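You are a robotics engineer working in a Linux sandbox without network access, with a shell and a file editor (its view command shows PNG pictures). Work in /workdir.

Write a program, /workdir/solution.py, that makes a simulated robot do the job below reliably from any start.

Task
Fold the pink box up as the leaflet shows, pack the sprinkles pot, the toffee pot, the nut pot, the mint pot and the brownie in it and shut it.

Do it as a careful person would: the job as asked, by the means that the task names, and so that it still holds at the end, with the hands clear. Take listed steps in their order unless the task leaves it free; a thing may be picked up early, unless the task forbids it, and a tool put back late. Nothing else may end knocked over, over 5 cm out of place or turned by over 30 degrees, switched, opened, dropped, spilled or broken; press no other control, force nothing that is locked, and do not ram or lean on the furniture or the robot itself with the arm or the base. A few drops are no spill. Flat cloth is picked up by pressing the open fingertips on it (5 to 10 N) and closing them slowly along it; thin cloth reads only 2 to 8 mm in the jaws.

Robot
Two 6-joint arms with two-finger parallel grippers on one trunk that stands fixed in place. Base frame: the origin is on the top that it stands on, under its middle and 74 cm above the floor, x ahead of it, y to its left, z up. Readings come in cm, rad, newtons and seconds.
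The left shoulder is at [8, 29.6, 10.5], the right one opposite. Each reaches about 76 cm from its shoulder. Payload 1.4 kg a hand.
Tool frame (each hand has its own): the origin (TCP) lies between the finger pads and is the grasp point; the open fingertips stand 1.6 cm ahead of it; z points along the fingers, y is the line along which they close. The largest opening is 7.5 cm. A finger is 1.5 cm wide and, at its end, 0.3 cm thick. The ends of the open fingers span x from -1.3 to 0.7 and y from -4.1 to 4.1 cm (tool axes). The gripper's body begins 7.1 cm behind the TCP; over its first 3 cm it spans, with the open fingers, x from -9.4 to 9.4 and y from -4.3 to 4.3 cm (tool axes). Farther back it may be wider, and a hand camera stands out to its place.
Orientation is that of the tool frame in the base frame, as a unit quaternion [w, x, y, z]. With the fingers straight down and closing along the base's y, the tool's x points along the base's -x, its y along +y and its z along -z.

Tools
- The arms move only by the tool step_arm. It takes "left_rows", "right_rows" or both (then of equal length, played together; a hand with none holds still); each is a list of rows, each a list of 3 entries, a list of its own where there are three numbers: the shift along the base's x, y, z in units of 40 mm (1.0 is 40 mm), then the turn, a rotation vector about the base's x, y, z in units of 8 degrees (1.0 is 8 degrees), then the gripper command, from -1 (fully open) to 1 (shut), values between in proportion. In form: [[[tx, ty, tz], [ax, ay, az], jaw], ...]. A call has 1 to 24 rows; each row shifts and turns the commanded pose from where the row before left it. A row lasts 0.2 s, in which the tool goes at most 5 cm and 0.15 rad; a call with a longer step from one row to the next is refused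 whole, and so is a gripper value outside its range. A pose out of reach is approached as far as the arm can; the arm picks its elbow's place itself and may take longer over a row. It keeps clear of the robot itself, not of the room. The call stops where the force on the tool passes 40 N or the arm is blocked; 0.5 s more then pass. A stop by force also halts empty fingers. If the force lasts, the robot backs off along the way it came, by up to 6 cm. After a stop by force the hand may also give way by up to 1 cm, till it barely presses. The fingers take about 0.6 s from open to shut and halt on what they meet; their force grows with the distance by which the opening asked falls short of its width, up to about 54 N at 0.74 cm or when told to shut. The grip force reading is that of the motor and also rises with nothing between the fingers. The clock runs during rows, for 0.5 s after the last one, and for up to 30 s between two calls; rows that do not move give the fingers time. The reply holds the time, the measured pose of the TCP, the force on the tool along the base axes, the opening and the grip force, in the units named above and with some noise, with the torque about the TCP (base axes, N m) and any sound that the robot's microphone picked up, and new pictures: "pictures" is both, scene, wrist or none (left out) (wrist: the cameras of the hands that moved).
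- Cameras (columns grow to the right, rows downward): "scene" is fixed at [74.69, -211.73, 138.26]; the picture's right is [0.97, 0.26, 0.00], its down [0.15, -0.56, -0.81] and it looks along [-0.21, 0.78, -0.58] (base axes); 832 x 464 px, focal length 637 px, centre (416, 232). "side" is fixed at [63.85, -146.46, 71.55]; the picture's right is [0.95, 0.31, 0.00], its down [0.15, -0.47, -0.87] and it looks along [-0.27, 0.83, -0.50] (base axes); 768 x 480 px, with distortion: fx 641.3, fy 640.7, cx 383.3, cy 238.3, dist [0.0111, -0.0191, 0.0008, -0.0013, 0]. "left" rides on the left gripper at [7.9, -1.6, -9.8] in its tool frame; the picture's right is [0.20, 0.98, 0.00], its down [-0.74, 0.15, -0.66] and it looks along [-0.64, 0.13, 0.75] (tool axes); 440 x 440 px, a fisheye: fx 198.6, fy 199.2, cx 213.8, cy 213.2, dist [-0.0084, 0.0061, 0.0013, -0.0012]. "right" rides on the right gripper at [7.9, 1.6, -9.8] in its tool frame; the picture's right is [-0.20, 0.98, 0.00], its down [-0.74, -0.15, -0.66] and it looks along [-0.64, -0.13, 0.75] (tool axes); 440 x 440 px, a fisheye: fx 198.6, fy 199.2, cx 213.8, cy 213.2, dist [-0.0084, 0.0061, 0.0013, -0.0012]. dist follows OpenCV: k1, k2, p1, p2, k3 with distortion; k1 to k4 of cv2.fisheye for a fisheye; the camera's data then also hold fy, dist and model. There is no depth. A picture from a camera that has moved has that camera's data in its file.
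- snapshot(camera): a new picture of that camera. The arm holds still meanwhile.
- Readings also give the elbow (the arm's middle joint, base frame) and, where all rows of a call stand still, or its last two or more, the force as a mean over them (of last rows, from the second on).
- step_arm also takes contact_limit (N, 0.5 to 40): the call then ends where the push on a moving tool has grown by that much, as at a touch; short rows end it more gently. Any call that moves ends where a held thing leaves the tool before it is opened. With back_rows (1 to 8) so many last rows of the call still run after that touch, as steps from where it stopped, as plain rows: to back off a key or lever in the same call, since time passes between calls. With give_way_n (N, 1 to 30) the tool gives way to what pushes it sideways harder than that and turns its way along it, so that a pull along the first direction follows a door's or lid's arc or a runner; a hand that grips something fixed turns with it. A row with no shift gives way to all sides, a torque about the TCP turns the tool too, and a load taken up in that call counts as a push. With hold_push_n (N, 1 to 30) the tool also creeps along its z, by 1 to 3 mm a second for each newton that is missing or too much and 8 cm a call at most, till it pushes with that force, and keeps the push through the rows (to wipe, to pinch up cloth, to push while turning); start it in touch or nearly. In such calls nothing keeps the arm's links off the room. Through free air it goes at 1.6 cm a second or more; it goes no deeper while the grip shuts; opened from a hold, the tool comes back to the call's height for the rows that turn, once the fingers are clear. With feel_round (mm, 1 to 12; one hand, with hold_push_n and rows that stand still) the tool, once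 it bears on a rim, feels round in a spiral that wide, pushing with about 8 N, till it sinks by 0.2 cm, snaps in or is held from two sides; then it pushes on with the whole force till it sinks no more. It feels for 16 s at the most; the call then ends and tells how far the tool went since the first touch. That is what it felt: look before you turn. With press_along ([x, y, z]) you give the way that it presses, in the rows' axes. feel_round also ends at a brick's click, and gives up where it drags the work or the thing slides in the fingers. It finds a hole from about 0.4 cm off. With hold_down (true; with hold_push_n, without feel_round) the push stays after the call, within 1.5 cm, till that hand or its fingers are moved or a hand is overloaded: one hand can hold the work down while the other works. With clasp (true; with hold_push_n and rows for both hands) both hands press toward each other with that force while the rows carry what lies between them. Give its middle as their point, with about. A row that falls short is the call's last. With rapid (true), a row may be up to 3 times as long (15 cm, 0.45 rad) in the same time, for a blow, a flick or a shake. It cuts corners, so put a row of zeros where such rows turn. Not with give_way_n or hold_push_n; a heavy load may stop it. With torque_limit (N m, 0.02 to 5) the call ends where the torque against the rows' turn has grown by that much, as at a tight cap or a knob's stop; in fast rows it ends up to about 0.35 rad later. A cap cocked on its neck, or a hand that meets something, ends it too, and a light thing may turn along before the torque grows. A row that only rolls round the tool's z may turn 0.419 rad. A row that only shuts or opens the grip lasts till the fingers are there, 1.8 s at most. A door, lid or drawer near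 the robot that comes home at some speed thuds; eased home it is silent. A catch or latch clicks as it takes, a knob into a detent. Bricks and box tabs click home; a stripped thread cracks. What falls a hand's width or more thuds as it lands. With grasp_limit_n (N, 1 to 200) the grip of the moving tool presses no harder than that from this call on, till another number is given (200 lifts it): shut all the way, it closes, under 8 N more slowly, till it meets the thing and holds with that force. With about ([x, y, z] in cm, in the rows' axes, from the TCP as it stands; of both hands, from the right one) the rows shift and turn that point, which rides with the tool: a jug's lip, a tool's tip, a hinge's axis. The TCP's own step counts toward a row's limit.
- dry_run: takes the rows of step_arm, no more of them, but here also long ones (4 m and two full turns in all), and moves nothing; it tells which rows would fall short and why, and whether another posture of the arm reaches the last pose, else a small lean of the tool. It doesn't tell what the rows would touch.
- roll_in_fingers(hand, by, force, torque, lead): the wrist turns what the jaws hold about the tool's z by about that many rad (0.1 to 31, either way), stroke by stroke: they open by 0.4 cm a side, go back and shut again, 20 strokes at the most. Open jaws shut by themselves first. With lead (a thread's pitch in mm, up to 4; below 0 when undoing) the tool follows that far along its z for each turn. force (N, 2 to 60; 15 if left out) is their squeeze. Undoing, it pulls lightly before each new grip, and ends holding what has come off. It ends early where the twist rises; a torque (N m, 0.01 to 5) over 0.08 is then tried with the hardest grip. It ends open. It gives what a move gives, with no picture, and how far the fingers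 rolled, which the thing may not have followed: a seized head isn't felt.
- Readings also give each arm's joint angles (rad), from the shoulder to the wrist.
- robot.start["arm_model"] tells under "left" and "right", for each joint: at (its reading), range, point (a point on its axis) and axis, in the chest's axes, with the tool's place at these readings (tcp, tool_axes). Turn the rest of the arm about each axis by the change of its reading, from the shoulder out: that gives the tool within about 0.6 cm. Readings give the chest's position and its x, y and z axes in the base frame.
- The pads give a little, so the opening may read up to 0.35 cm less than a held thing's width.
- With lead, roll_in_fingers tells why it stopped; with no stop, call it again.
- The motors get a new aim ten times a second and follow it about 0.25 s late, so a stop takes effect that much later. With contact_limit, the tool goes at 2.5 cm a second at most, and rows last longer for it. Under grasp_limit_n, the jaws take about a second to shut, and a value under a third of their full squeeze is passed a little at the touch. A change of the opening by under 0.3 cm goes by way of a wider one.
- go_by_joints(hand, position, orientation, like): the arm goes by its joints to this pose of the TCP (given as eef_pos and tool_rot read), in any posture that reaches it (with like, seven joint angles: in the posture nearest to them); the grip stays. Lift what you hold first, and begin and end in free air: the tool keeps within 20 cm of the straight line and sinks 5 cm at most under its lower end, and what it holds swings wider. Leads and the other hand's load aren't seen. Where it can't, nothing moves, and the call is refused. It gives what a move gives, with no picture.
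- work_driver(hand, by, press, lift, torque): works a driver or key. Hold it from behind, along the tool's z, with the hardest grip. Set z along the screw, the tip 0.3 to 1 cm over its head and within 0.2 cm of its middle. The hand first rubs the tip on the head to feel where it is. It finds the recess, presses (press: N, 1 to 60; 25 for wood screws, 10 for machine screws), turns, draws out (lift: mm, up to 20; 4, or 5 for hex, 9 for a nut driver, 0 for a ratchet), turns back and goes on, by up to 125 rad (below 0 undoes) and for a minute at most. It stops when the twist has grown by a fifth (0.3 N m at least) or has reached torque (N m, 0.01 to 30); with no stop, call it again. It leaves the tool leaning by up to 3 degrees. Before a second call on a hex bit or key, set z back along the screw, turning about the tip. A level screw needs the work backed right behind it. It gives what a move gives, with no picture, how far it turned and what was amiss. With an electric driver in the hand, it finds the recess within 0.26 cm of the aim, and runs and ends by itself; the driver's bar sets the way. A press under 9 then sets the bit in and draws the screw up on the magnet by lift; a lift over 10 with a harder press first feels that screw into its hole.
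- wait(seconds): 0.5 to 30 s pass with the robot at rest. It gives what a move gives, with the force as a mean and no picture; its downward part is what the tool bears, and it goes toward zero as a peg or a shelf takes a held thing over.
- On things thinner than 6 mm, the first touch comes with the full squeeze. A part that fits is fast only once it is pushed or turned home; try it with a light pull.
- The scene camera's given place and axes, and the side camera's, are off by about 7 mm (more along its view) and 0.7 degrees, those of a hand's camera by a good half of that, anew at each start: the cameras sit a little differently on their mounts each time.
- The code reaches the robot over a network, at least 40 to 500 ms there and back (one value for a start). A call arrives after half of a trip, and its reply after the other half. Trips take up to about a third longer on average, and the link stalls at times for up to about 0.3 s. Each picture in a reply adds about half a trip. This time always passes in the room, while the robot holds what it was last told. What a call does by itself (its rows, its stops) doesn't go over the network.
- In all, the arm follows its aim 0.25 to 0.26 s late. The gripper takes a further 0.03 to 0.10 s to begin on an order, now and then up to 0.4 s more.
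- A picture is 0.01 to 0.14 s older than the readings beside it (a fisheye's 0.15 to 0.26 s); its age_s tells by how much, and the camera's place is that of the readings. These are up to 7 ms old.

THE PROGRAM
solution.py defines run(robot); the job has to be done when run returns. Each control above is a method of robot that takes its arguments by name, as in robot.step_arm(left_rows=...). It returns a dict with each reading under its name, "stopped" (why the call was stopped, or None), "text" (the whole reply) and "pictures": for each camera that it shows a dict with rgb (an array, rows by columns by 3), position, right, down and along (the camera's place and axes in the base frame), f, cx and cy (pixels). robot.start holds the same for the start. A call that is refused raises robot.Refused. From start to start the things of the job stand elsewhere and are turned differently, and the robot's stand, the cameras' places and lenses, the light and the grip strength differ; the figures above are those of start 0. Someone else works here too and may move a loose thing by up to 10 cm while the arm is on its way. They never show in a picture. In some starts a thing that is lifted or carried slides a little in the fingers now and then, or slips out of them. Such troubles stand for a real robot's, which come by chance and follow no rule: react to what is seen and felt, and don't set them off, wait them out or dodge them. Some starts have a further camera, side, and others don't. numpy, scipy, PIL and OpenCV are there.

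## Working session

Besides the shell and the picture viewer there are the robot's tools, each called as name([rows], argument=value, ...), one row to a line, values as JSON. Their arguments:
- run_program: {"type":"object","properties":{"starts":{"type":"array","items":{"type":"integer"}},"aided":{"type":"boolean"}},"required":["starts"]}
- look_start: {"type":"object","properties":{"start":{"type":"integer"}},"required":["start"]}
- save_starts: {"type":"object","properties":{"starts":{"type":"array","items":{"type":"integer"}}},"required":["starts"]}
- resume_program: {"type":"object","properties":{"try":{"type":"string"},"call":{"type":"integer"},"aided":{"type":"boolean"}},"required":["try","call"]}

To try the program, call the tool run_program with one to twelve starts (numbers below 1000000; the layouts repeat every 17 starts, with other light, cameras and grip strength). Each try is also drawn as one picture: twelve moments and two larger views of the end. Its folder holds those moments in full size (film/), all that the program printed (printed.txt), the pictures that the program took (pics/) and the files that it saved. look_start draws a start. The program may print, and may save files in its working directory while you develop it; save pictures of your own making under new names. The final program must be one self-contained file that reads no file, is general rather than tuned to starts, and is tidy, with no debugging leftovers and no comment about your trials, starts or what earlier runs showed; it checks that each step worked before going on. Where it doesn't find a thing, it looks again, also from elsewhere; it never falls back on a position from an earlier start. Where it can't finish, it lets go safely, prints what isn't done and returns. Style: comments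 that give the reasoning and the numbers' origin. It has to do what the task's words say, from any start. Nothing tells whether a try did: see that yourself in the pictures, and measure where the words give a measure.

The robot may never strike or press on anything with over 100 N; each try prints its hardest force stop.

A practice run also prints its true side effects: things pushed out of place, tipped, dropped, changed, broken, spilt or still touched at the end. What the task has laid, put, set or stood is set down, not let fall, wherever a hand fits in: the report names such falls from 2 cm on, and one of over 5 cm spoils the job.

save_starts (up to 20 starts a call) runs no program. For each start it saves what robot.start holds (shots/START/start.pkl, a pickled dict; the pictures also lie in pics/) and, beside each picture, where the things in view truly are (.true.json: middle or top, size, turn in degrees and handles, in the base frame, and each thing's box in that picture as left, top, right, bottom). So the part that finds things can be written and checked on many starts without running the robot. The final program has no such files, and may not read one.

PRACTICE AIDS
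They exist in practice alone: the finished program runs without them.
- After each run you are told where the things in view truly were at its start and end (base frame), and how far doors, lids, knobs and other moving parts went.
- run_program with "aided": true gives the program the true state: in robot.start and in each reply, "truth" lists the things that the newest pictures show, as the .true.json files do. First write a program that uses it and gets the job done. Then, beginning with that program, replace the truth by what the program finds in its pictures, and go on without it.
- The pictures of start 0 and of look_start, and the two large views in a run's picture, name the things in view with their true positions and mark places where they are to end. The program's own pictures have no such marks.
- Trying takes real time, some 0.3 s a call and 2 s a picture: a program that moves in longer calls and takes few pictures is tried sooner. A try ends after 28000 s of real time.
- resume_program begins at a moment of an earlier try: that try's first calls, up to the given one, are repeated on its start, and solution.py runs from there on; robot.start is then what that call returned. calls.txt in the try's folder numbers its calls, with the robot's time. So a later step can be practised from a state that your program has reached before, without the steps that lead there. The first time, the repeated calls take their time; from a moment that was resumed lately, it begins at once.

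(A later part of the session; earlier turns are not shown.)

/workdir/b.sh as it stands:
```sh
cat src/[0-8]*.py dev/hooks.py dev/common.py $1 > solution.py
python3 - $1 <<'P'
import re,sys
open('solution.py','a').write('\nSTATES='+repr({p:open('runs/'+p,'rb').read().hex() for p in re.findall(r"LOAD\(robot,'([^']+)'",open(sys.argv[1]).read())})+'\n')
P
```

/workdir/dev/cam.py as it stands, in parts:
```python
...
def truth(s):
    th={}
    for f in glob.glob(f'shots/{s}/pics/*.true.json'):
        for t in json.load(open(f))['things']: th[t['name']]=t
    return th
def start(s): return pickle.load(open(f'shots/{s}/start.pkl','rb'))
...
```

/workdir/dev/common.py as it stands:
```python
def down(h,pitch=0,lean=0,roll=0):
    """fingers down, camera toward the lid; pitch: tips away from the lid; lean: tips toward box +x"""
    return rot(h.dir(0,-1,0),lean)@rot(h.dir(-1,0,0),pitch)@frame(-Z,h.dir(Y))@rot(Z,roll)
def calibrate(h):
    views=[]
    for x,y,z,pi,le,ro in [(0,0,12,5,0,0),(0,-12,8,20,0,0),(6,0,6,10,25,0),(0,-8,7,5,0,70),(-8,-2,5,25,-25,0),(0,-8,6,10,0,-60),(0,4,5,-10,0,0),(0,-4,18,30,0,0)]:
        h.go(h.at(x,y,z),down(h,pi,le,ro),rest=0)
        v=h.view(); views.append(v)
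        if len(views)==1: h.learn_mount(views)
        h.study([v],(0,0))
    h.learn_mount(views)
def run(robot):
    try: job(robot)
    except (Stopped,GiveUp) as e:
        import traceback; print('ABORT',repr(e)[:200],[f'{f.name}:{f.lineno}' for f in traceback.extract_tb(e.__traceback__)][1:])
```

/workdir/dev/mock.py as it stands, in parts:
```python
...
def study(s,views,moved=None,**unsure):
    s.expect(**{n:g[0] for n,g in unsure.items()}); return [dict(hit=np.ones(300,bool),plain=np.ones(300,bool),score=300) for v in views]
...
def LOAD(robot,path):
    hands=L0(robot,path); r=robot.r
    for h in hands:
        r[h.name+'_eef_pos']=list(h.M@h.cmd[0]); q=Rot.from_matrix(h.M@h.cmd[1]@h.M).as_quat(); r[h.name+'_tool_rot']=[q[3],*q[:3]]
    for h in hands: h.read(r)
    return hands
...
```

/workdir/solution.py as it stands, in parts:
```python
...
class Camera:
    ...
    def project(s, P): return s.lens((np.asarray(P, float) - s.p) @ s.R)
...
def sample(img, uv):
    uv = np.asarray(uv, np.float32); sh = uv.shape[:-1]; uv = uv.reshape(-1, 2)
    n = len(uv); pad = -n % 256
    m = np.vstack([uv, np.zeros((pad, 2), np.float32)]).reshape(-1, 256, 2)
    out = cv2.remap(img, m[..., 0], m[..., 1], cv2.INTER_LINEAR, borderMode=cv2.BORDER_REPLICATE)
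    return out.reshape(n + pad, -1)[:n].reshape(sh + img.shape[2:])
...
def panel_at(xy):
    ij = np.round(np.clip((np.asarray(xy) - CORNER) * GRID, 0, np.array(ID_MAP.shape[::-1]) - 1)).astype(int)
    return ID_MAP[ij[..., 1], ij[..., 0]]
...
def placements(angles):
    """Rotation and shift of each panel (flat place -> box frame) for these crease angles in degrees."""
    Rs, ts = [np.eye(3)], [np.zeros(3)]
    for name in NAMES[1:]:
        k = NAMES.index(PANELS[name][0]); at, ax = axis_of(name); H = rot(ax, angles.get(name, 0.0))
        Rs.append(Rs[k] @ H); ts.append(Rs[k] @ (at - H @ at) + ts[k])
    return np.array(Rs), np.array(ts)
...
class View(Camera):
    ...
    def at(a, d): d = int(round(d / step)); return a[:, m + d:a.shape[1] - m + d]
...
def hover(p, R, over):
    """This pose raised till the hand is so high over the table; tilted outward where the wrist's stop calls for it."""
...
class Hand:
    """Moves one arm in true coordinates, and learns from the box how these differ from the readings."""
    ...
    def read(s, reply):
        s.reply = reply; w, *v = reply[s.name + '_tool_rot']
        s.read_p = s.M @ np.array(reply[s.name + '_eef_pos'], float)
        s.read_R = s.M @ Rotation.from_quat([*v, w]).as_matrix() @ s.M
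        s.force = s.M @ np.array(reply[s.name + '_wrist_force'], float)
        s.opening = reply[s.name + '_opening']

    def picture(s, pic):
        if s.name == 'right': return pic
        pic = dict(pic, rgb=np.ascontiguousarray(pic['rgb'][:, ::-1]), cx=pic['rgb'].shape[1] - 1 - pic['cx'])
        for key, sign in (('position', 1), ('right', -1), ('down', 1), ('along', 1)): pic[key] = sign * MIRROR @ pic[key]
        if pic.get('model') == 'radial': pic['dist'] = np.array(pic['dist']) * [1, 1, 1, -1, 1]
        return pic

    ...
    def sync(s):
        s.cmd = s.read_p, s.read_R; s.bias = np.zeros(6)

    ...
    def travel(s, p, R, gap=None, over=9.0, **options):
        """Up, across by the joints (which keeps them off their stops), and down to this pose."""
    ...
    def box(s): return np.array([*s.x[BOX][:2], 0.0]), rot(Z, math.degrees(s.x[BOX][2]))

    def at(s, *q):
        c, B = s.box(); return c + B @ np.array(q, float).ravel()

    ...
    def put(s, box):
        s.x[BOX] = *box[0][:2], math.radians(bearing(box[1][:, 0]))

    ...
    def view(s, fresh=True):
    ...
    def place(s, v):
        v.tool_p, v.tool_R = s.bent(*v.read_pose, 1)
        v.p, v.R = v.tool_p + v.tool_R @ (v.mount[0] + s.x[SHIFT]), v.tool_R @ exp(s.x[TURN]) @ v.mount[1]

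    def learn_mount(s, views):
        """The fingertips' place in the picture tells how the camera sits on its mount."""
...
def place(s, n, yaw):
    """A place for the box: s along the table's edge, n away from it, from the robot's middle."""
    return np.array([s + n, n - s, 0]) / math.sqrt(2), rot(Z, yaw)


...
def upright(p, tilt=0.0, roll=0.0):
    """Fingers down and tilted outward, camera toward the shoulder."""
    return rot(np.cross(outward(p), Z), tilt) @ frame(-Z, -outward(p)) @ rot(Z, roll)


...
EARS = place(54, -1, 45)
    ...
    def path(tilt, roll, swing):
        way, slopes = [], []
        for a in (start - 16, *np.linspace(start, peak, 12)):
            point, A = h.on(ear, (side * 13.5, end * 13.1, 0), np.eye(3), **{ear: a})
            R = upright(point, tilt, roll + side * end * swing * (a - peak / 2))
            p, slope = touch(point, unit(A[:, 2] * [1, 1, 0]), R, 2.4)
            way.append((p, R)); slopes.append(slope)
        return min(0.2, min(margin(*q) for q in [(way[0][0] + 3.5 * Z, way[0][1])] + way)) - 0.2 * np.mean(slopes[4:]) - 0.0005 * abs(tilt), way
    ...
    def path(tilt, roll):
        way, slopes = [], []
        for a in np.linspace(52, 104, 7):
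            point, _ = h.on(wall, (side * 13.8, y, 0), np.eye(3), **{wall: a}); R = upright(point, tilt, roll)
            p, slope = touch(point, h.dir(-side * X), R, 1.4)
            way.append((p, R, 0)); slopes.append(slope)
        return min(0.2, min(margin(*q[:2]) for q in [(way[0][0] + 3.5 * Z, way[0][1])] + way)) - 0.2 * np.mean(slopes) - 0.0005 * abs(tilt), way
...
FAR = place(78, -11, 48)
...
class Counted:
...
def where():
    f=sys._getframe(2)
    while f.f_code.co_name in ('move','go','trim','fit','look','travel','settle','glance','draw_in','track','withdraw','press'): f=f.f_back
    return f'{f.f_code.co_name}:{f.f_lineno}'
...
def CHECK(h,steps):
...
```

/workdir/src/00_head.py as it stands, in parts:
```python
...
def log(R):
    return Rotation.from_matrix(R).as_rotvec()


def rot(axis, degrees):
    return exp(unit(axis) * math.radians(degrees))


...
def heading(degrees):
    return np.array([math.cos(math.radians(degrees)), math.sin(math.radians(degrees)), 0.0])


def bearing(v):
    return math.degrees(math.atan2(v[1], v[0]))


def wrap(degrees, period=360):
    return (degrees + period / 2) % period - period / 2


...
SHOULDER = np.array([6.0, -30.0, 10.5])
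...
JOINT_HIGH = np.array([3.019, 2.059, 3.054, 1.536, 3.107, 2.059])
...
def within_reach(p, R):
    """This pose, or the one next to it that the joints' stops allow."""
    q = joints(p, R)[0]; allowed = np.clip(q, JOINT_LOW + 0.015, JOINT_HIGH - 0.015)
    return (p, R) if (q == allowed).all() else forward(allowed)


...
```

View /workdir/m.png

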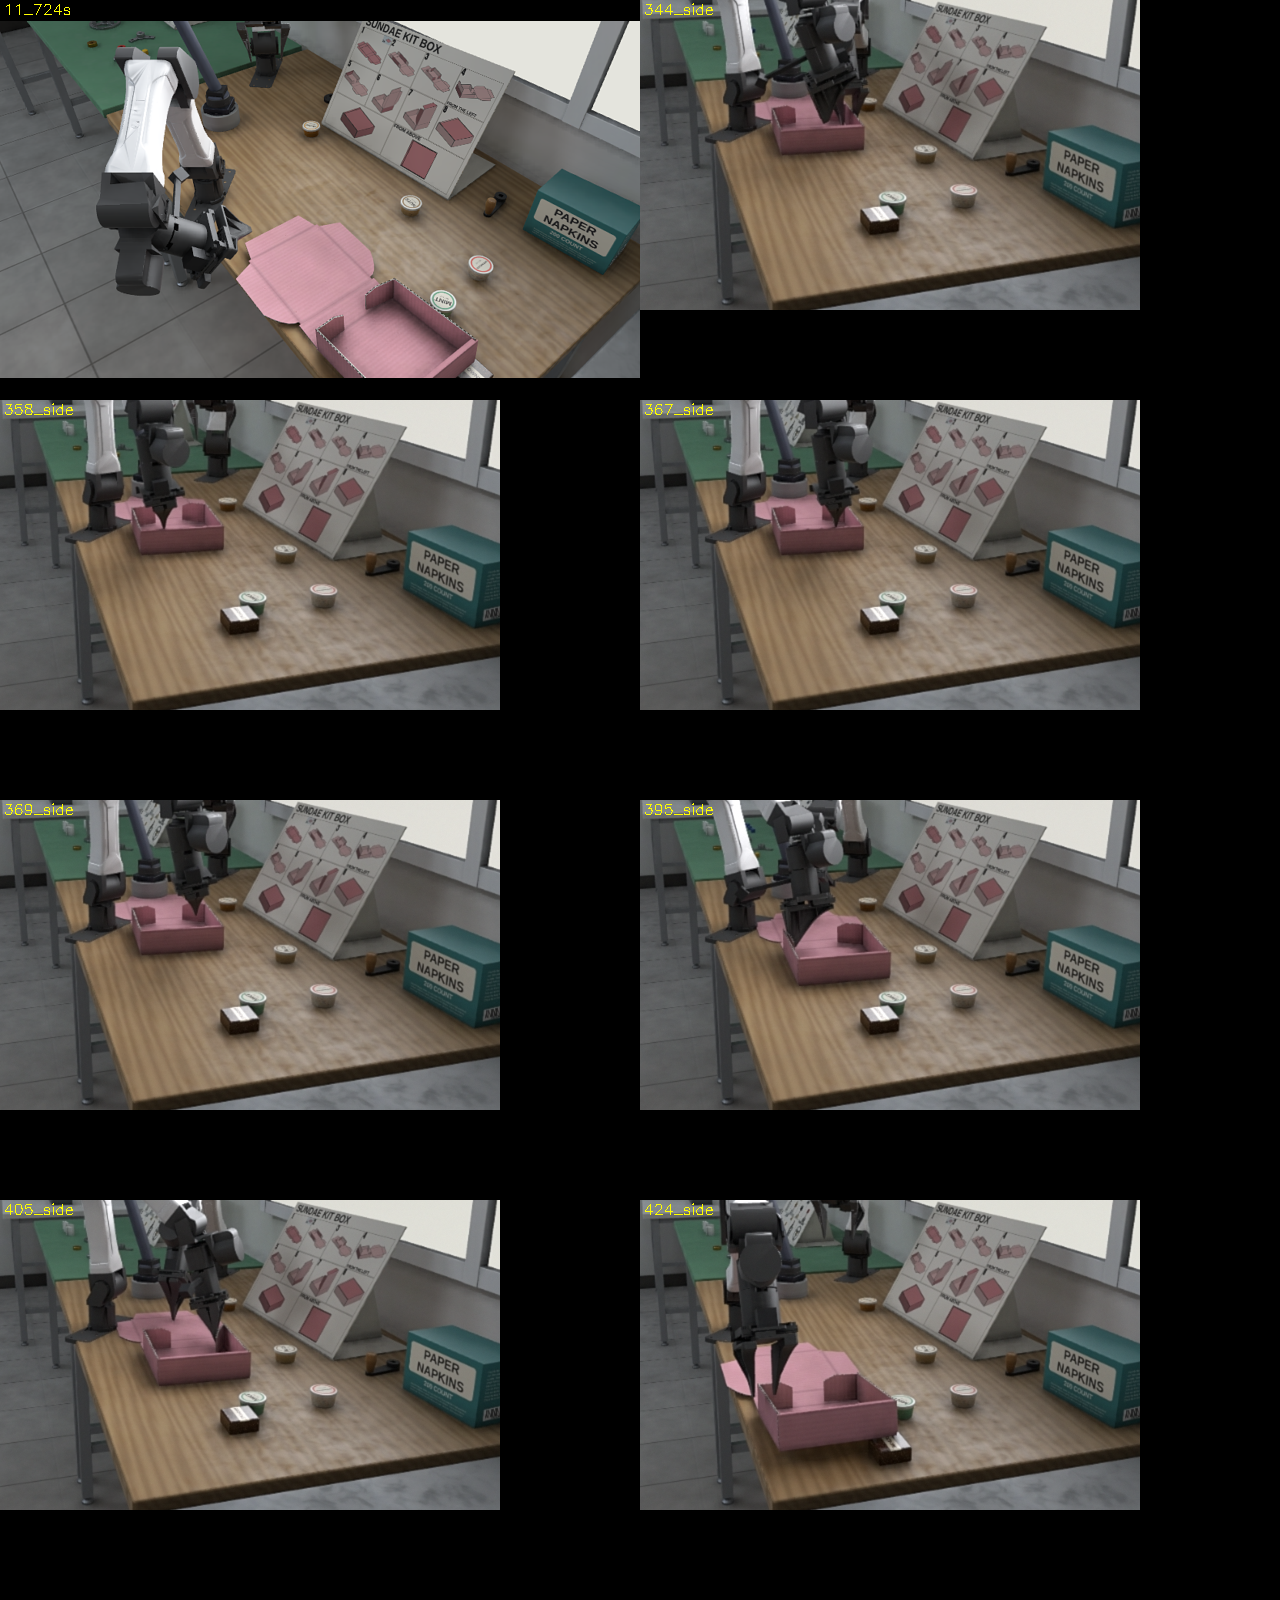

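```bash
cd /workdir
cat > src/25_find.py <<'E'


# ---------------------------------------------------------------- finding the blank
def pink_mask(view):
    """+1 on the card, -1 elsewhere, 0 where the hand hides the view. log(R B / G^2) is 0.35 on the card and -0.1 on wood, whatever the light."""
    r, g, b = np.moveaxis(cv2.GaussianBlur(view.rgb.astype(np.float32), (0, 0), 1.2) + 6, 2, 0)
    return (np.where(np.log(r * b / g ** 2) > 0.12, 1, -1) * view.open).astype(np.float32)


def ground(centre, half, step, z=0.0):
    """A square grid of points at this height."""
    a = np.arange(-half, half + 1e-6, step)
    return np.stack(np.broadcast_arrays(centre[0] + a[:, None], centre[1] + a[None], z), -1)


def pink_middle(view):
    """The middle of the largest pink patch round the robot; the leaflet's drawings are far smaller than the blank."""
    P = ground((10, 0), 70, 1.0)
    n, _, stats, middles = cv2.connectedComponentsWithStats((sample(pink_mask(view), view.project(P)) > 0).astype(np.uint8))
    if n < 2 or stats[1:, 4].max() < 200: return None
    col, row = middles[1 + np.argmax(stats[1:, 4])]
    return P[round(row), round(col)]


def pink_places(views, angles, box, cm, degrees):
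    """The places round this one where the card's faces cover the most pink, the best first."""
    xy = ground((0, 8), 28, 2.0)[..., :2].reshape(-1, 2); k = panel_at(xy); xy, k = xy[k >= 0], k[k >= 0]
    Rs, ts = placements(angles); faces = np.einsum('nij,nj->ni', Rs[k][:, :, :2], xy) + ts[k]
    middle = faces.mean(0) * [1, 1, 0]; shifts = ground(box[0] + box[1] @ middle, cm, 1.5).reshape(-1, 3)
    masks, found = [pink_mask(v) for v in views], []
    for turn in np.arange(-degrees, degrees, 5.0):
        B = rot(Z, turn) @ box[1]; P = shifts[:, None] + (faces - middle) @ B.T
        score = sum((sample(m, v.project(P)) * ((P - v.p) @ v.R[:, 2] > 0)).sum(1) for v, m in zip(views, masks))
        found.append((score.max(), turn, (shifts[score.argmax()] - B @ middle, B)))
    found.sort(key=lambda f: -f[0]); kept = []
    for f in found:
        if all(abs(wrap(f[1] - other[1])) > 12 for other in kept): kept.append(f)
    return [f[2] for f in kept[:3]]


def overhead(h, radius, toward, z, tilt=0.0, lean=0.0, roll=0.0):
    """A picture with the TCP so far from the shoulder at this bearing."""
    out = heading(toward); p = SHOULDER * [1, 1, 0] + radius * out + z * Z
    h.travel(*hover(p, rot(out, lean) @ upright(p, tilt, roll), 4.5), 7.5, over=4.5, grasp_limit_n=200)
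    return h.view()


# Radius, bearing from the blank's front, height, tilt, lean and roll: each joint stands differently in some of them.
ROUND = ((26, 0, 14, 8, 0, 0), (29, 0, 18, 25, 0, 0), (34, 0, 8, 20, 0, 0), (27, 15, 7, 10, -25, 0), (29, 0, 8, 5, 0, 70),
         (28, -20, 7, 25, 25, 0), (29, 0, 7, 10, 0, -60), (21, 0, 6, -10, 0, 0))
E
cat > dev/e3.py <<'E'
def job(robot):
    robot=Counted(robot); scene=robot.start['pictures']['scene']
    mid=pink_middle(View(scene)); h=Hand(robot,'right' if mid[1]<0 else 'left')
    sv=View(h.picture(scene)); box=pink_places([sv],{},(h.M@mid-8*Y,np.eye(3)),12,180)[0]; h.put(box)
    t=robot.truth['pink box']; print('scene',box[0],bearing(box[1][:,0]),t['centre'],t['yaw'])
    toward=bearing(h.at(0,-8 if h.name=='right' else 5,0)-SHOULDER); toward=float(np.clip(toward,-45,-5)) if h.name=='right' else toward
    out=[]
    def keep(v): out.append(dict(pic=v.pic,read_pose=v.read_pose,mount=v.mount,opening=v.opening)); return v
    views=[keep(overhead(h,r,toward+b,*rest)) for r,b,*rest in ROUND[:2]]
    h.learn_mount(views)
    for v in views: h.place(v)
    cands=pink_places(views+[sv],{},box,9,180); print('wrist',[(c[0].round(1),round(bearing(c[1][:,0]))) for c in cands])
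    h.put(cands[0]); h.study(views,(1,0))
    for r,b,*rest in ROUND[2:]:
        views.append(keep(overhead(h,r,toward+b,*rest))); h.study(views[-1:],(0,0))
    h.learn_mount(views)
    for q in ((34,-80,16,15),(36,-55,16,18),(36,-30,16,18),(30,-10,16,12),(24,25,14,5),(24,60,14,5),(24,60,12,0,0,60),(48,-40,10,25)):
        keep(overhead(h,*q))
    pickle.dump((h.name,h.x,h.P,out,robot.truth),open('survey.pkl','wb'))
E
python3 - <<'E'
p='/workdir/src/00_head.py'; t=open(p).read()
t=t.replace("JOINT_LOW + 0.015, JOINT_HIGH - 0.015","JOINT_LOW + 0.03, JOINT_HIGH - 0.03"); open(p,'w').write(t)
E
sh b.sh dev/e3.py; cat > dev/t10.py <<'E'
import sys,time; sys.path.insert(0,'.'); sys.path.insert(0,'dev')
from solution import *; import cam
for s in (0,1,2,3,4,39,6,7,8,9,10,11,12,13,14,15,16,17,18,19,21,35,1000,123457):
    v=View(cam.start(s)['pictures']['scene']); t0=time.time(); mid=pink_middle(v); c=pink_places([v],{},(mid-8*Y,np.eye(3)),12,180); t=cam.truth(s)['pink box']
    print(s,(c[0][0][:2]-t['centre'][:2]).round(1),[round(wrap(bearing(b[1][:,0])-t['yaw'])) for b in c],round(time.time()-t0,1),end=' | ')
E
python3 dev/t10.py; echo; for s in 3 4 1; do python3 dev/mock.py $s; done
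```

```text
0 [ 3.5 -2.9] [0, -180, 15] 1.3 | 1 [ 1.9 -0.8] [-2, 178, -167] 1.2 | 2 [-0.2 -0.7] [-1, 179, 14] 1.0 | 3 [-0.6  1.2] [0, -180, 15] 1.1 | 4 [-0.8  1.1] [3, -177, -12] 1.0 | 39 [1.4 1.2] [5, -175, -160] 1.0 | 6 [-0.2 -0. ] [1, -179, -14] 1.0 | 7 [1.6 0.6] [0, -180, -25] 1.1 | 8 [-0.   0.6] [2, 177, -13] 1.0 | 9 [-1.3  3.1] [0, -180, -15] 0.9 | 10 [ 0.  -1.6] [0, -180, -15] 0.8 | 11 [0.5 3.3] [-2, 178, 13] 0.8 | 12 [-3.8 -1.7] [-3, 177, -18] 0.8 | 13 [-1.2  1.8] [0, -180, -15] 1.0 | 14 [-2.  -0.5] [2, -178, -13] 1.0 | 15 [ 1.3 -0.2] [2, 132, 17] 0.8 | 16 [-0.4  1.5] [-3, 177, -18] 0.9 | 17 [0.5 0.1] [0, -180, -15] 0.9 | 18 [-0.1 -1.7] [3, 178, -167] 0.8 | 19 [-0.7  0.3] [-1, 179, 164] 0.8 | 21 [0.7 1.6] [3, 178, -12] 0.8 | 35 [ 2.4 -2.3] [-2, 178, 13] 0.8 | 1000 [-2.  -1.5] [2, -178, -13] 1.0 | 123457 [1.4 0.7] [0, -180, 15] 1.3 | 
mock done
mock done
   !! leaflet -1.8 left overhead:657
   !! leaflet -0.1 left overhead:657
   !! leaflet -4.4 left overhead:657
   !! leaflet -4.3 left overhead:657
   !! leaflet -2.5 left overhead:657
   !! leaflet 1.0 left overhead:657
   !! leaflet -2.3 left overhead:657
   !! leaflet -2.2 left overhead:657
   !! leaflet 2.3 left overhead:657
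   !! leaflet 2.1 left overhead:657
   !! leaflet 1.4 left overhead:657
   !! leaflet -3.3 left overhead:657
mock done
```

run_program(starts=[17,21,39,23,26,29,33,3], aided=true)

```text
start 17: the program ran to its end; ended at 70 s after 33 calls; force stops 0; side effects: none; picture: runs/059_start17/film.png
truly, at the start (base frame, cm): pink box middle [26.3, -39.1, 0.2], turned 55.0 degrees; sprinkles pot middle [42.8, -24.3, 1.4], turned -168.0 degrees; pink box inside top [26.2, -39.0, 0.3], turned 55.0 degrees; toffee pot middle [24.5, -3.5, 1.4], turned -76.0 degrees; nut pot middle [48.5, -54.1, 1.4], turned 12.0 degrees; mint pot middle [44.2, -69.0, 1.4], turned -23.0 degrees; brownie middle [56.0, -42.5, 1.2], turned -126.0 degrees; pink box left side middle [19.8, -48.2, 0.2], turned to 0.0 degrees (shut 90.0, open 0.0); pink box left back ear middle [10.3, -41.5, 0.2], turned to 0.0 degrees (shut 90.0, open 0.0); pink box left front ear middle [29.4, -55.0, 0.2], turned to -0.0 degrees (shut 90.0, open 0.0); black shaft seal middle [28.3, 15.6, 0.7], turned -43.0 degrees; pink box back wall middle [16.7, -32.3, 0.2], turned to -0.0 degrees (shut 90.0, open 0.0); pink box front wall middle [35.9, -45.8, 0.2], turned to -0.0 degrees (shut 90.0, open 0.0); pink box wall top middle [38.2, -47.5, 0.2], turned to -0.0 degrees (shut 90.0, open 0.0); pink box left lid wing middle [1.4, -33.9, 0.2], turned to 0.0 degrees (shut 90.0, open 0.0); pink box inner wall middle [40.6, -49.2, 0.2], turned to -0.0 degrees (shut 90.0, open 0.0)
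truly, at the end (base frame, cm): pink box middle [26.3, -39.1, 0.2], turned 55.0 degrees; sprinkles pot middle [42.8, -24.3, 1.4], turned -168.0 degrees; pink box inside top [26.2, -39.0, 0.3], turned 55.0 degrees; toffee pot middle [24.5, -3.5, 1.4], turned -76.0 degrees; nut pot middle [48.5, -54.1, 1.4], turned 12.0 degrees; mint pot middle [44.2, -69.0, 1.4], turned -23.0 degrees; brownie middle [56.0, -42.5, 1.2], turned -126.0 degrees; pink box inner wall middle [40.6, -49.2, 0.2], turned to -0.0 degrees (shut 90.0, open 0.0); pink box wall top middle [38.2, -47.5, 0.2], turned to -0.0 degrees (shut 90.0, open 0.0); pink box left front ear middle [29.4, -55.0, 0.2], turned to -0.0 degrees (shut 90.0, open 0.0); black shaft seal middle [28.3, 15.6, 0.7], turned -43.0 degrees; pink box front wall middle [35.9, -45.8, 0.2], turned to -0.0 degrees (shut 90.0, open 0.0); pink box right front ear middle [42.4, -36.7, 0.2], turned to -0.0 degrees (shut 90.0, open 0.0); pink box left side middle [19.8, -48.2, 0.2], turned to 0.0 degrees (shut 90.0, open 0.0); box leaflet middle [48.3, -2.1, 13.3], turned -47.0 degrees; pink box right side middle [32.8, -29.9, 0.2], turned to 0.0 degrees (shut 90.0, open 0.0)
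truly, parts that move: pink box left side turns from 90 (shut) to 0 (open) degrees: 0 at the start, 0 to 0 on the way, 0 at the end; pink box left back ear turns from 90 (shut) to 0 (open) degrees: 0 at the start, 0 to 0 on the way, 0 at the end; pink box left front ear turns from 90 (shut) to 0 (open) degrees: -0 at the start, -0 to -0 on the way, -0 at the end; pink box back wall turns from 90 (shut) to 0 (open) degrees: -0 at the start, -0 to -0 on the way, -0 at the end; pink box front wall turns from 90 (shut) to 0 (open) degrees: -0 at the start, -0 to -0 on the way, -0 at the end; pink box wall top turns from 90 (shut) to 0 (open) degrees: -0 at the start, -0 to -0 on the way, -0 at the end; pink box left lid wing turns from 90 (shut) to 0 (open) degrees: 0 at the start, 0 to 0 on the way, 0 at the end; pink box inner wall turns from 90 (shut) to 0 (open) degrees: -0 at the start, -0 to -0 on the way, -0 at the end
.4 0.3] F[-0. -1. -0.] o=7.5/7.50 g=0.0  
wrist [(array([ 25.3, -39. ,   0. ]), 55), (array([ 14.1, -30.3,   0. ]), -130), (array([ 27.1, -40.3,   0. ]), 40)]
#4    fit r 169/216+174/196 166/229+90/110 box[ 25.8 -38.5] 55.2  | T: BOX[26.3,-39.1,0.2] 55 tilt0
#5r overhead:657    t=13 box[  0.77 -12.15   8.05] err[0.03 0.34 0.07] r[ 0.5 -0.5 -0.5] F[ 1. -0.  1.] o=7.5/7.50 g=0.0  
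#6    fit r 131/157+121/127 box[ 25.6 -38.4] 54.5  | T: BOX[26.3,-39.1,0.2] 55 tilt0
#7r overhead:657    t=16 box[ 6.68 -3.93  7.67] err[ 0.22 -0.15 -0.16] r[ 0.4 -0.7  0.7] F[ 1. -1.  0.] o=7.5/7.50 g=0.1  
#8    fit r 135/152+138/161 box[ 25.9 -38.7] 54.8  | T: BOX[26.3,-39.1,0.2] 55 tilt0
#9r overhead:657    t=22 box[-0.01 -7.49  7.87] err[-0.08 -0.1  -0.13] r[-0.1  0.7  0.5] F[ 0.  0. -2.] o=7.5/7.50 g=0.0  
#10    fit r 176/203+232/247 box[ 25.9 -38.7] 54.8  | T: BOX[26.3,-39.1,0.2] 55 tilt0
#11r overhead:657    t=26 box[-9.65 -6.03  7.62] err[ 0.05  0.18 -0.09] r[ 1.3  0.  -0.7] F[-0. -3.  1.] o=7.5/7.50 g=0.1  
#12    fit r 128/148+127/148 box[ 25.8 -38.7] 54.8  | T: BOX[26.3,-39.1,0.2] 55 tilt0
#13r overhead:657    t=32 box[ 0.36 -7.54  6.92] err[ 0.14 -0.08 -0.07] r[-0.1 -0.8 -0.4] F[ 0.  2. -2.] o=7.5/7.50 g=0.1  
#14    fit r 143/180+166/183 box[ 25.8 -38.7] 54.8  | T: BOX[26.3,-39.1,0.2] 55 tilt0
#15r overhead:657    t=36 box[-1.12  0.2   6.22] err[-0.07 -0.27  0.05] r[-0.8 -0.   0.9] F[ 1.  1. -0.] o=7.5/7.50 g=0.0  
#16    fit r 125/128+188/206 box[ 25.8 -38.7] 54.8  | T: BOX[26.3,-39.1,0.2] 55 tilt0
#17r overhead:657    t=40 box[-28.41  -2.91  16.05] err[-0.17 -0.06  0.06] r[-0.1  0.5  0.3] F[ 2.  2. -3.] o=7.5/7.50 g=0.0  
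#19r overhead:657    t=43 box[-16.3  -12.35  16.13] err[0.2  0.26 0.14] r[0.5 0.  0.2] F[ 1.  1. -0.] o=7.5/7.50 g=0.0  
#21r overhead:657    t=46 box[ -1.22 -14.52  15.99] err[-0.17  0.09  0.  ] r[ 0.6 -0.2 -0.5] F[-0.  3. -1.] o=7.5/7.50 g=0.0  
#23r overhead:657    t=50 box[ 8.72 -6.07 16.01] err[ 0.25 -0.15  0.01] r[-0.3 -0.5 -0.2] F[ 1. -2.  1.] o=7.5/7.50 g=0.1  
#25r overhead:657    t=53 box[16.85  9.27 13.97] err[ 0.31 -0.01 -0.03] r[ 0.3 -0.4 -0.6] F[ 2. -1.  0.] o=7.5/7.50 g=0.1  
#27r overhead:657    t=57 box[19.89 23.51 14.01] err[0.25 0.13 0.01] r[ 0.5 -0.1 -0.3] F[2. 1. 0.] o=7.5/7.50 g=0.1  
#29r overhead:657    t=61 box[19.7  23.46 12.14] err[0.06 0.08 0.14] r[ 0.2 -0.1  0.9] F[ 0. -1.  1.] o=7.5/7.50 g=0.1  
#32r overhead:657    t=69 box[ -8.25 -26.32  10.1 ] err[0.09 0.25 0.11] r[ 0.5 -0.3 -0.6] F[ 0.  4. -2.] o=7.5/7.50 g=0.1

start 21: the program ran to its end; ended at 66 s after 33 calls; force stops 0; side effects: none; picture: runs/059_start21/film.png
truly, at the start (base frame, cm): pink box middle [21.2, -21.1, 0.2], turned 47.0 degrees; sprinkles pot middle [50.4, -45.2, 1.4], turned 98.0 degrees; pink box inside top [21.1, -21.0, 0.3], turned 47.0 degrees; toffee pot middle [18.2, 1.6, 1.4], turned 178.0 degrees; nut pot middle [37.9, -56.3, 1.4], turned -170.0 degrees; mint pot middle [43.0, -49.7, 1.4], turned -138.0 degrees; brownie middle [51.9, -26.7, 1.2], turned 58.0 degrees; pink box left front ear middle [22.2, -37.3, 0.2], turned to -0.0 degrees (shut 90.0, open 0.0); pink box left side middle [13.6, -29.4, 0.2], turned to 0.0 degrees (shut 90.0, open 0.0); pink box inner wall middle [34.0, -33.0, 0.2], turned to 0.0 degrees (shut 90.0, open 0.0); pink box wall top middle [31.9, -31.0, 0.2], turned to -0.0 degrees (shut 90.0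, open 0.0); pink box front wall middle [29.8, -29.1, 0.2], turned to -0.0 degrees (shut 90.0, open 0.0); black shaft seal middle [21.2, 22.6, 0.7], turned -43.0 degrees; box leaflet middle [39.7, 4.1, 13.3], turned -37.0 degrees; pink box left back ear middle [5.0, -21.5, 0.2], turned to 0.0 degrees (shut 90.0, open 0.0); pink box right front ear middle [37.4, -20.9, 0.2], turned to -0.0 degrees (shut 90.0, open 0.0)
truly, at the end (base frame, cm): pink box middle [21.2, -21.1, 0.2], turned 47.0 degrees; sprinkles pot middle [50.4, -45.2, 1.4], turned 98.0 degrees; pink box inside top [21.1, -21.0, 0.3], turned 47.0 degrees; toffee pot middle [18.2, 1.6, 1.4], turned 178.0 degrees; nut pot middle [37.9, -56.3, 1.4], turned -170.0 degrees; mint pot middle [43.0, -49.7, 1.4], turned -138.0 degrees; brownie middle [51.9, -26.7, 1.2], turned 58.0 degrees; black shaft seal middle [21.2, 22.6, 0.7], turned -43.0 degrees; pink box inner wall middle [34.0, -33.0, 0.2], turned to 0.0 degrees (shut 90.0, open 0.0); box leaflet middle [39.7, 4.1, 13.3], turned -37.0 degrees; pink box left front ear middle [22.2, -37.3, 0.2], turned to -0.0 degrees (shut 90.0, open 0.0); pink box wall top middle [31.9, -31.0, 0.2], turned to -0.0 degrees (shut 90.0, open 0.0); pink box front wall middle [29.8, -29.1, 0.2], turned to -0.0 degrees (shut 90.0, open 0.0); pink box right lid wing middle [11.0, 2.1, 0.2], turned to 0.0 degrees (shut 90.0, open 0.0); pink box right front ear middle [37.4, -20.9, 0.2], turned to -0.0 degrees (shut 90.0, open 0.0); pink box right back ear middle [20.2, -5.0, 0.2], turned to 0.0 degrees (shut 90.0, open 0.0)
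truly, parts that move: pink box left front ear turns from 90 (shut) to 0 (open) degrees: -0 at the start, -0 to -0 on the way, -0 at the end; pink box left side turns from 90 (shut) to 0 (open) degrees: 0 at the start, 0 to 0 on the way, 0 at the end; pink box inner wall turns from 90 (shut) to 0 (open) degrees: 0 at the start, 0 to 0 on the way, 0 at the end; pink box wall top turns from 90 (shut) to 0 (open) degrees: -0 at the start, -0 to -0 on the way, -0 at the end; pink box front wall turns from 90 (shut) to 0 (open) degrees: -0 at the start, -0 to -0 on the way, -0 at the end; pink box left back ear turns from 90 (shut) to 0 (open) degrees: 0 at the start, 0 to 0 on the way, 0 at the end; pink box right front ear turns from 90 (shut) to 0 (open) degrees: -0 at the start, -0 to -0 on the way, -0 at the end; pink box right side turns from 90 (shut) to 0 (open) degrees: 0 at the start, 0 to 0 on the way, 0 at the end
2. -1.  1.] o=7.49/7.50 g=0.2  
wrist [(array([ 21.5, -21.4,   0. ]), 45), (array([ 11.5, -11.4,   0. ]), -135), (array([  8.8, -14.3,   0. ]), -120)]
#4    fit r 178/198+101/105 116/133+48/54 box[ 20.2 -21.5] 46.9  | T: BOX[21.2,-21.1,0.2] 47 tilt0
#5r overhead:657    t=12 box[  4.91 -21.77   8.15] err[-0.14  0.34  0.18] r[ 0.2  0.  -0.5] F[-1.  1.  0.] o=7.49/7.50 g=0.0  
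#6    fit r 73/73+6/6 box[ 20.4 -21.6] 47.1  | T: BOX[21.2,-21.1,0.2] 47 tilt0
#7r overhead:657    t=15 box[  5.69 -11.48   7.77] err[ 0.17 -0.   -0.05] r[ 0.5 -0.4  0.8] F[ 2. -0. -1.] o=7.49/7.50 g=0.1  
#8    fit r 115/134+85/87 box[ 21.2 -21.4] 46.8  | T: BOX[21.2,-21.1,0.2] 47 tilt0
#9r overhead:657    t=21 box[  1.16 -17.78   7.93] err[-0.07 -0.19 -0.07] r[-0.3  0.6  0.9] F[ 0. -1. -0.] o=7.49/7.50 g=0.0  
#10    fit r 142/159+98/100 box[ 20.8 -21. ] 46.2  | T: BOX[21.2,-21.1,0.2] 47 tilt0
#11r overhead:657    t=25 box[ -7.74 -21.98   7.6 ] err[-0.04  0.05 -0.1 ] r[ 0.8  0.7 -0.8] F[-0. -4.  1.] o=7.49/7.50 g=0.0  
#12    fit r 65/76+20/28 box[ 20.7 -21.2] 46.9  | T: BOX[21.2,-21.1,0.2] 47 tilt0
#13r overhead:657    t=30 box[  1.62 -18.02   7.  ] err[0.18 0.08 0.01] r[-0.2 -0.7 -0.4] F[-2.  2. -1.] o=7.49/7.50 g=0.0  
#14    fit r 103/125+73/79 box[ 20.6 -21.1] 46.9  | T: BOX[21.2,-21.1,0.2] 47 tilt0
#15r overhead:657    t=34 box[ -3.63 -12.11   6.11] err[-0.14 -0.15 -0.06] r[-0.7  0.1  0.9] F[-2.  2. -1.] o=7.49/7.50 g=0.1  
#16    fit r 117/141+79/79 box[ 20.5 -21.2] 46.9  | T: BOX[21.2,-21.1,0.2] 47 tilt0
#17r overhead:657    t=39 box[-36.81 -22.43  15.96] err[ 0.04  0.04 -0.02] r[0.1 0.6 0.3] F[ 2.  3. -2.] o=7.49/7.50 g=0.1  
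#19r overhead:657    t=41 box[-23.79 -30.17  15.83] err[ 0.1   0.37 -0.16] r[0.4 0.1 0.1] F[ 2.  3. -2.] o=7.49/7.50 g=0.1  
#21r overhead:657    t=44 box[ -8.3  -30.28  15.99] err[0.02 0.17 0.  ] r[-0.2  0.  -0.2] F[ 0. -2.  1.] o=7.49/7.50 g=0.1  
#23r overhead:657    t=47 box[  0.02 -20.71  15.9 ] err[ 0.09 -0.16 -0.09] r[-0.3 -0.2 -0.5] F[ 2. -2.  2.] o=7.49/7.50 g=0.0  
#25r overhead:657    t=50 box[ 6.11 -4.33 14.1 ] err[0.24 0.07 0.11] r[ 0.1 -0.2 -0.5] F[ 2. -1.  0.] o=7.49/7.50 g=0.1  
#27r overhead:657    t=54 box[ 6.92  9.91 13.99] err[-0.11 -0.06 -0.01] r[ 0.2  0.1 -0.5] F[2. 1. 1.] o=7.49/7.50 g=0.1  
#29r overhead:657    t=57 box[ 6.97  9.98 12.07] err[-0.06  0.    0.08] r[0.1 0.2 0.9] F[1. 1. 1.] o=7.49/7.50 g=0.0  
#32r overhead:657    t=65 box[-13.87 -43.23  10.02] err[0.06 0.06 0.04] r[ 0.4  0.  -0.5] F[-0.  3. -1.] o=7.49/7.50 g=0.1

start 39: the program ran to its end; ended at 76 s after 33 calls; force stops 0; side effects: none; picture: runs/059_start39/film.png
truly, at the start (base frame, cm): pink box middle [19.9, -19.2, 0.2], turned 50.0 degrees; sprinkles pot middle [52.1, -25.0, 1.4], turned 136.0 degrees; pink box inside top [19.8, -19.1, 0.3], turned 50.0 degrees; toffee pot middle [22.7, -0.8, 1.4], turned 71.0 degrees; nut pot middle [27.9, -47.9, 1.4], turned -104.0 degrees; mint pot middle [55.9, -35.8, 1.4], turned 45.0 degrees; brownie middle [40.3, -53.4, 1.2], turned 22.0 degrees; pink box left front ear middle [21.8, -35.3, 0.2], turned to -0.0 degrees (shut 90.0, open 0.0); pink box left side middle [12.8, -27.8, 0.2], turned to 0.0 degrees (shut 90.0, open 0.0); black shaft seal middle [21.2, 22.6, 0.7], turned -43.0 degrees; pink box inner wall middle [33.4, -30.4, 0.2], turned to 0.0 degrees (shut 90.0, open 0.0); pink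 box wall top middle [31.2, -28.6, 0.2], turned to -0.0 degrees (shut 90.0, open 0.0); pink box front wall middle [29.0, -26.7, 0.2], turned to -0.0 degrees (shut 90.0, open 0.0); box leaflet middle [44.8, 3.7, 13.3], turned -46.0 degrees; pink box left back ear middle [3.8, -20.3, 0.2], turned to 0.0 degrees (shut 90.0, open 0.0); pink box right lid wing middle [8.6, 3.5, 0.2], turned to 0.0 degrees (shut 90.0, open 0.0)
truly, at the end (base frame, cm): pink box middle [19.9, -19.2, 0.2], turned 50.0 degrees; sprinkles pot middle [52.1, -25.0, 1.4], turned 136.0 degrees; pink box inside top [19.8, -19.1, 0.3], turned 50.0 degrees; toffee pot middle [22.7, -0.8, 1.4], turned 71.0 degrees; nut pot middle [27.9, -47.9, 1.4], turned -104.0 degrees; mint pot middle [55.9, -35.8, 1.4], turned 45.0 degrees; brownie middle [40.3, -53.4, 1.2], turned 22.0 degrees; black shaft seal middle [21.2, 22.6, 0.7], turned -43.0 degrees; box leaflet middle [44.8, 3.7, 13.3], turned -46.0 degrees; pink box inner wall middle [33.4, -30.4, 0.2], turned to 0.0 degrees (shut 90.0, open 0.0); pink box left front ear middle [21.8, -35.3, 0.2], turned to -0.0 degrees (shut 90.0, open 0.0); pink box wall top middle [31.2, -28.6, 0.2], turned to -0.0 degrees (shut 90.0, open 0.0); pink box front wall middle [29.0, -26.7, 0.2], turned to -0.0 degrees (shut 90.0, open 0.0); pink box right lid wing middle [8.6, 3.5, 0.2], turned to 0.0 degrees (shut 90.0, open 0.0); pink box right back ear middle [18.1, -3.1, 0.2], turned to 0.0 degrees (shut 90.0, open 0.0); pink box right front ear middle [36.1, -18.1, 0.2], turned to -0.0 degrees (shut 90.0, open 0.0)
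truly, parts that move: pink box left front ear turns from 90 (shut) to 0 (open) degrees: -0 at the start, -0 to -0 on the way, -0 at the end; pink box left side turns from 90 (shut) to 0 (open) degrees: 0 at the start, 0 to 0 on the way, 0 at the end; pink box inner wall turns from 90 (shut) to 0 (open) degrees: 0 at the start, 0 to 0 on the way, 0 at the end; pink box wall top turns from 90 (shut) to 0 (open) degrees: -0 at the start, -0 to -0 on the way, -0 at the end; pink box front wall turns from 90 (shut) to 0 (open) degrees: -0 at the start, -0 to -0 on the way, -0 at the end; pink box left back ear turns from 90 (shut) to 0 (open) degrees: 0 at the start, 0 to 0 on the way, 0 at the end; pink box right lid wing turns from 90 (shut) to 0 (open) degrees: 0 at the start, 0 to 0 on the way, 0 at the end; pink box right front ear turns from 90 (shut) to 0 (open) degrees: -0 at the start, -0 to -0 on the way, -0 at the end
-0. -1.] o=7.48/7.50 g=0.1  
wrist [(array([ 19.4, -18.5,   0. ]), 50), (array([ 8.6, -9.3,  0. ]), -130), (array([  6.1, -13.9,   0. ]), -115)]
#4    fit r 164/191+89/94 90/104+29/38 box[ 19.5 -18.7] 50.5  | T: BOX[19.9,-19.2,0.2] 50 tilt0
#5r overhead:657    t=14 box[  1.97 -24.47   8.14] err[0.02 0.34 0.16] r[ 0.8 -0.2 -0.4] F[-1.  1.  0.] o=7.48/7.50 g=0.0  
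#6    fit r 60/60+11/11 box[ 19.5 -18.6] 50.1  | T: BOX[19.9,-19.2,0.2] 50 tilt0
#7r overhead:657    t=17 box[  3.44 -14.29   7.72] err[ 0.25  0.03 -0.11] r[ 0.5 -0.8  0.6] F[ 1. -2.  0.] o=7.48/7.50 g=0.1  
#8    fit r 130/136+82/83 box[ 19.8 -18.9] 50.3  | T: BOX[19.9,-19.2,0.2] 50 tilt0
#9r overhead:657    t=23 box[ -1.03 -20.44   7.83] err[-0.17 -0.11 -0.16] r[-0.3  0.7  0.3] F[ 0.  0. -2.] o=7.48/7.50 g=0.0  
#10    fit r 132/138+83/84 box[ 19.8 -18.9] 50.2  | T: BOX[19.9,-19.2,0.2] 50 tilt0
#11r overhead:657    t=28 box[-10.38 -23.43   7.67] err[-0.16  0.11 -0.04] r[ 0.8  0.6 -0.7] F[-0. -2.  1.] o=7.48/7.50 g=0.1  
#12    fit r 65/66+14/20 box[ 19.8 -19. ] 50.7  | T: BOX[19.9,-19.2,0.2] 50 tilt0
#13r overhead:657    t=34 box[ -0.74 -20.01   6.92] err[ 0.17  0.18 -0.08] r[ 0.1 -0.7 -0.5] F[-1.  0.  0.] o=7.48/7.50 g=0.0  
#14    fit r 112/130+73/85 box[ 19.9 -19.1] 50.7  | T: BOX[19.9,-19.2,0.2] 50 tilt0
#15r overhead:657    t=38 box[ -5.54 -13.73   6.18] err[-0.11 -0.18  0.01] r[-0.7  0.   0.8] F[-1.  1. -1.] o=7.48/7.50 g=0.0  
#16    fit r 138/154+112/114 box[ 19.9 -19. ] 50.6  | T: BOX[19.9,-19.2,0.2] 50 tilt0
#17r overhead:657    t=44 box[-39.66 -21.98  16.14] err[-0.22  0.06  0.14] r[-0.1  0.4  0. ] F[ 2.  2. -2.] o=7.48/7.50 g=0.0  
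#19r overhead:657    t=47 box[-26.76 -30.53  16.1 ] err[0.23 0.36 0.1 ] r[0.6 0.  0.4] F[ 0.  4. -2.] o=7.48/7.50 g=0.0  
#21r overhead:657    t=50 box[-11.27 -31.82  16.22] err[ 0.17 -0.09  0.23] r[ 0.2 -0.1  0.4] F[-1.  2.  1.] o=7.48/7.50 g=0.0  
#23r overhead:657    t=54 box[ -2.29 -22.58  15.89] err[ 0.3  -0.23 -0.11] r[-0.2 -0.6  0.3] F[ 2. -1.  0.] o=7.48/7.50 g=0.1  
#25r overhead:657    t=58 box[ 4.34 -6.55 14.02] err[0.01 0.03 0.02] r[ 0.4 -0.2  0.1] F[ 2. -1.  1.] o=7.48/7.50 g=0.0  
#27r overhead:657    t=62 box[ 6.08  7.83 13.92] err[-0.27  0.12 -0.08] r[0.5 0.2 0.1] F[-2. -1. -1.] o=7.48/7.50 g=0.1  
#29r overhead:657    t=66 box[ 6.22  7.83 12.01] err[-0.13  0.12  0.01] r[0.4 0.  0.7] F[1. 1. 1.] o=7.48/7.50 g=0.1  
#32r overhead:657    t=74 box[-18.1  -44.06  10.01] err[-0.29  0.15  0.01] r[ 0.5  0.1 -0.7] F[-1.  5. -1.] o=7.48/7.50 g=0.1

start 23: the program ran to its end; ended at 65 s after 33 calls; force stops 0; side effects: none; picture: runs/059_start23/film.png
truly, at the start (base frame, cm): pink box middle [26.8, -35.0, 0.2], turned 29.0 degrees; sprinkles pot middle [69.1, -41.8, 1.4], turned 131.0 degrees; pink box inside top [26.7, -34.9, 0.3], turned 29.0 degrees; toffee pot middle [23.9, 0.9, 1.4], turned 123.0 degrees; nut pot middle [61.3, -36.6, 1.4], turned -108.0 degrees; mint pot middle [58.0, -59.2, 1.4], turned 119.0 degrees; brownie middle [47.4, -53.4, 1.2], turned 48.0 degrees; pink box left front ear middle [22.8, -50.7, 0.2], turned to -0.0 degrees (shut 90.0, open 0.0); pink box left side middle [17.0, -40.5, 0.2], turned to 0.0 degrees (shut 90.0, open 0.0); black shaft seal middle [28.3, 15.6, 0.7], turned -43.0 degrees; pink box front wall middle [32.5, -45.2, 0.2], turned to -0.0 degrees (shut 90.0, open 0.0);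 pink box wall top middle [34.0, -47.7, 0.2], turned to -0.0 degrees (shut 90.0, open 0.0); pink box inner wall middle [35.4, -50.2, 0.2], turned to 0.0 degrees (shut 90.0, open 0.0); pink box left back ear middle [11.3, -30.3, 0.2], turned to 0.0 degrees (shut 90.0, open 0.0); pink box back wall middle [21.0, -24.8, 0.2], turned to -0.0 degrees (shut 90.0, open 0.0); pink box right front ear middle [42.3, -39.8, 0.2], turned to -0.0 degrees (shut 90.0, open 0.0)
truly, at the end (base frame, cm): pink box middle [26.8, -35.0, 0.2], turned 29.0 degrees; sprinkles pot middle [69.1, -41.8, 1.4], turned 131.0 degrees; pink box inside top [26.7, -34.9, 0.3], turned 29.0 degrees; toffee pot middle [23.9, 0.9, 1.4], turned 123.0 degrees; nut pot middle [61.3, -36.6, 1.4], turned -108.0 degrees; mint pot middle [58.0, -59.2, 1.4], turned 119.0 degrees; brownie middle [47.4, -53.4, 1.2], turned 48.0 degrees; pink box inner wall middle [35.4, -50.2, 0.2], turned to 0.0 degrees (shut 90.0, open 0.0); pink box wall top middle [34.0, -47.7, 0.2], turned to -0.0 degrees (shut 90.0, open 0.0); black shaft seal middle [28.3, 15.6, 0.7], turned -43.0 degrees; pink box front wall middle [32.5, -45.2, 0.2], turned to -0.0 degrees (shut 90.0, open 0.0); pink box right front ear middle [42.3, -39.8, 0.2], turned to -0.0 degrees (shut 90.0, open 0.0); pink box left front ear middle [22.8, -50.7, 0.2], turned to -0.0 degrees (shut 90.0, open 0.0); pink box right side middle [36.6, -29.5, 0.2], turned to 0.0 degrees (shut 90.0, open 0.0); pink box left side middle [17.0, -40.5, 0.2], turned to 0.0 degrees (shut 90.0, open 0.0); pink box right lid wing middle [24.3, -9.7, 0.2], turned to 0.0 degrees (shut 90.0, open 0.0)
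truly, parts that move: pink box left front ear turns from 90 (shut) to 0 (open) degrees: -0 at the start, -0 to -0 on the way, -0 at the end; pink box left side turns from 90 (shut) to 0 (open) degrees: 0 at the start, 0 to 0 on the way, 0 at the end; pink box front wall turns from 90 (shut) to 0 (open) degrees: -0 at the start, -0 to -0 on the way, -0 at the end; pink box wall top turns from 90 (shut) to 0 (open) degrees: -0 at the start, -0 to -0 on the way, -0 at the end; pink box inner wall turns from 90 (shut) to 0 (open) degrees: 0 at the start, 0 to 0 on the way, 0 at the end; pink box left back ear turns from 90 (shut) to 0 (open) degrees: 0 at the start, 0 to 0 on the way, 0 at the end; pink box back wall turns from 90 (shut) to 0 (open) degrees: -0 at the start, -0 to -0 on the way, -0 at the end; pink box right front ear turns from 90 (shut) to 0 (open) degrees: -0 at the start, -0 to -0 on the way, -0 at the end
] F[ 1. -1.  1.] o=7.49/7.50 g=0.1  
wrist [(array([ 26.1, -35. ,   0. ]), 30), (array([ 16.9, -23.1,   0. ]), -145), (array([ 21.6, -20.7,   0. ]), -160)]
#4    fit r 184/214+151/171 182/202+92/110 box[ 26.2 -34.9] 28.8  | T: BOX[26.8,-35.0,0.2] 29 tilt0
#5r overhead:657    t=13 box[  4.68 -13.07   8.11] err[-0.1   0.29  0.12] r[0.3 0.2 0.6] F[0. 0. 1.] o=7.49/7.50 g=0.1  
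#6    fit r 138/160+87/87 box[ 26.1 -34.8] 28.5  | T: BOX[26.8,-35.0,0.2] 29 tilt0
#7r overhead:657    t=16 box[ 5.98 -2.83  7.63] err[ 0.18  0.13 -0.19] r[ 0.7 -0.6  0.4] F[1. 0. 0.] o=7.49/7.50 g=0.0  
#8    fit r 122/144+154/179 box[ 26.3 -35.1] 29.1  | T: BOX[26.8,-35.0,0.2] 29 tilt0
#9r overhead:657    t=21 box[ 1.67 -9.27  7.81] err[-0.13 -0.1  -0.18] r[-0.4  0.8  0.4] F[-1.  0. -2.] o=7.49/7.50 g=0.0  
#10    fit r 163/166+115/121 box[ 26.2 -35. ] 29.1  | T: BOX[26.8,-35.0,0.2] 29 tilt0
#11r overhead:657    t=25 box[ -7.64 -12.5    7.56] err[-0.16  0.22 -0.14] r[ 0.8  0.6 -0.9] F[ 0. -2.  2.] o=7.49/7.50 g=0.1  
#12    fit r 160/177+109/118 box[ 26. -35.] 29.3  | T: BOX[26.8,-35.0,0.2] 29 tilt0
#13r overhead:657    t=30 box[ 2.18 -9.24  6.96] err[ 0.19  0.14 -0.03] r[-0.  -0.7 -0.4] F[-2.  2. -1.] o=7.49/7.50 g=0.0  
#14    fit r 164/172+184/192 box[ 26. -35.] 29.3  | T: BOX[26.8,-35.0,0.2] 29 tilt0
#15r overhead:657    t=34 box[-2.73 -3.1   6.22] err[-0.01 -0.21  0.05] r[-1.  -0.1  0.6] F[1. 0. 1.] o=7.49/7.50 g=0.1  
#16    fit r 108/121+157/172 box[ 26. -35.] 29.4  | T: BOX[26.8,-35.0,0.2] 29 tilt0
#17r overhead:657    t=38 box[-26.56 -17.68  15.83] err[-0.31  0.2  -0.16] r[-0.2  0.5  0.1] F[-0.  2. -2.] o=7.49/7.50 g=0.1  
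#19r overhead:657    t=40 box[-11.67 -21.03  16.04] err[-0.22  0.6   0.05] r[0.3 0.3 0.2] F[ 0.  1. -1.] o=7.49/7.50 g=0.0  
#21r overhead:657    t=43 box[  3.35 -16.68  16.1 ] err[0.   0.11 0.12] r[-0.1  0.   0.1] F[-2.  3. -2.] o=7.49/7.50 g=0.0  
#23r overhead:657    t=46 box[ 8.5  -5.15 15.91] err[ 0.3  -0.3  -0.08] r[-0.1 -0.2 -0.3] F[ 2. -2.  0.] o=7.49/7.50 g=0.2  
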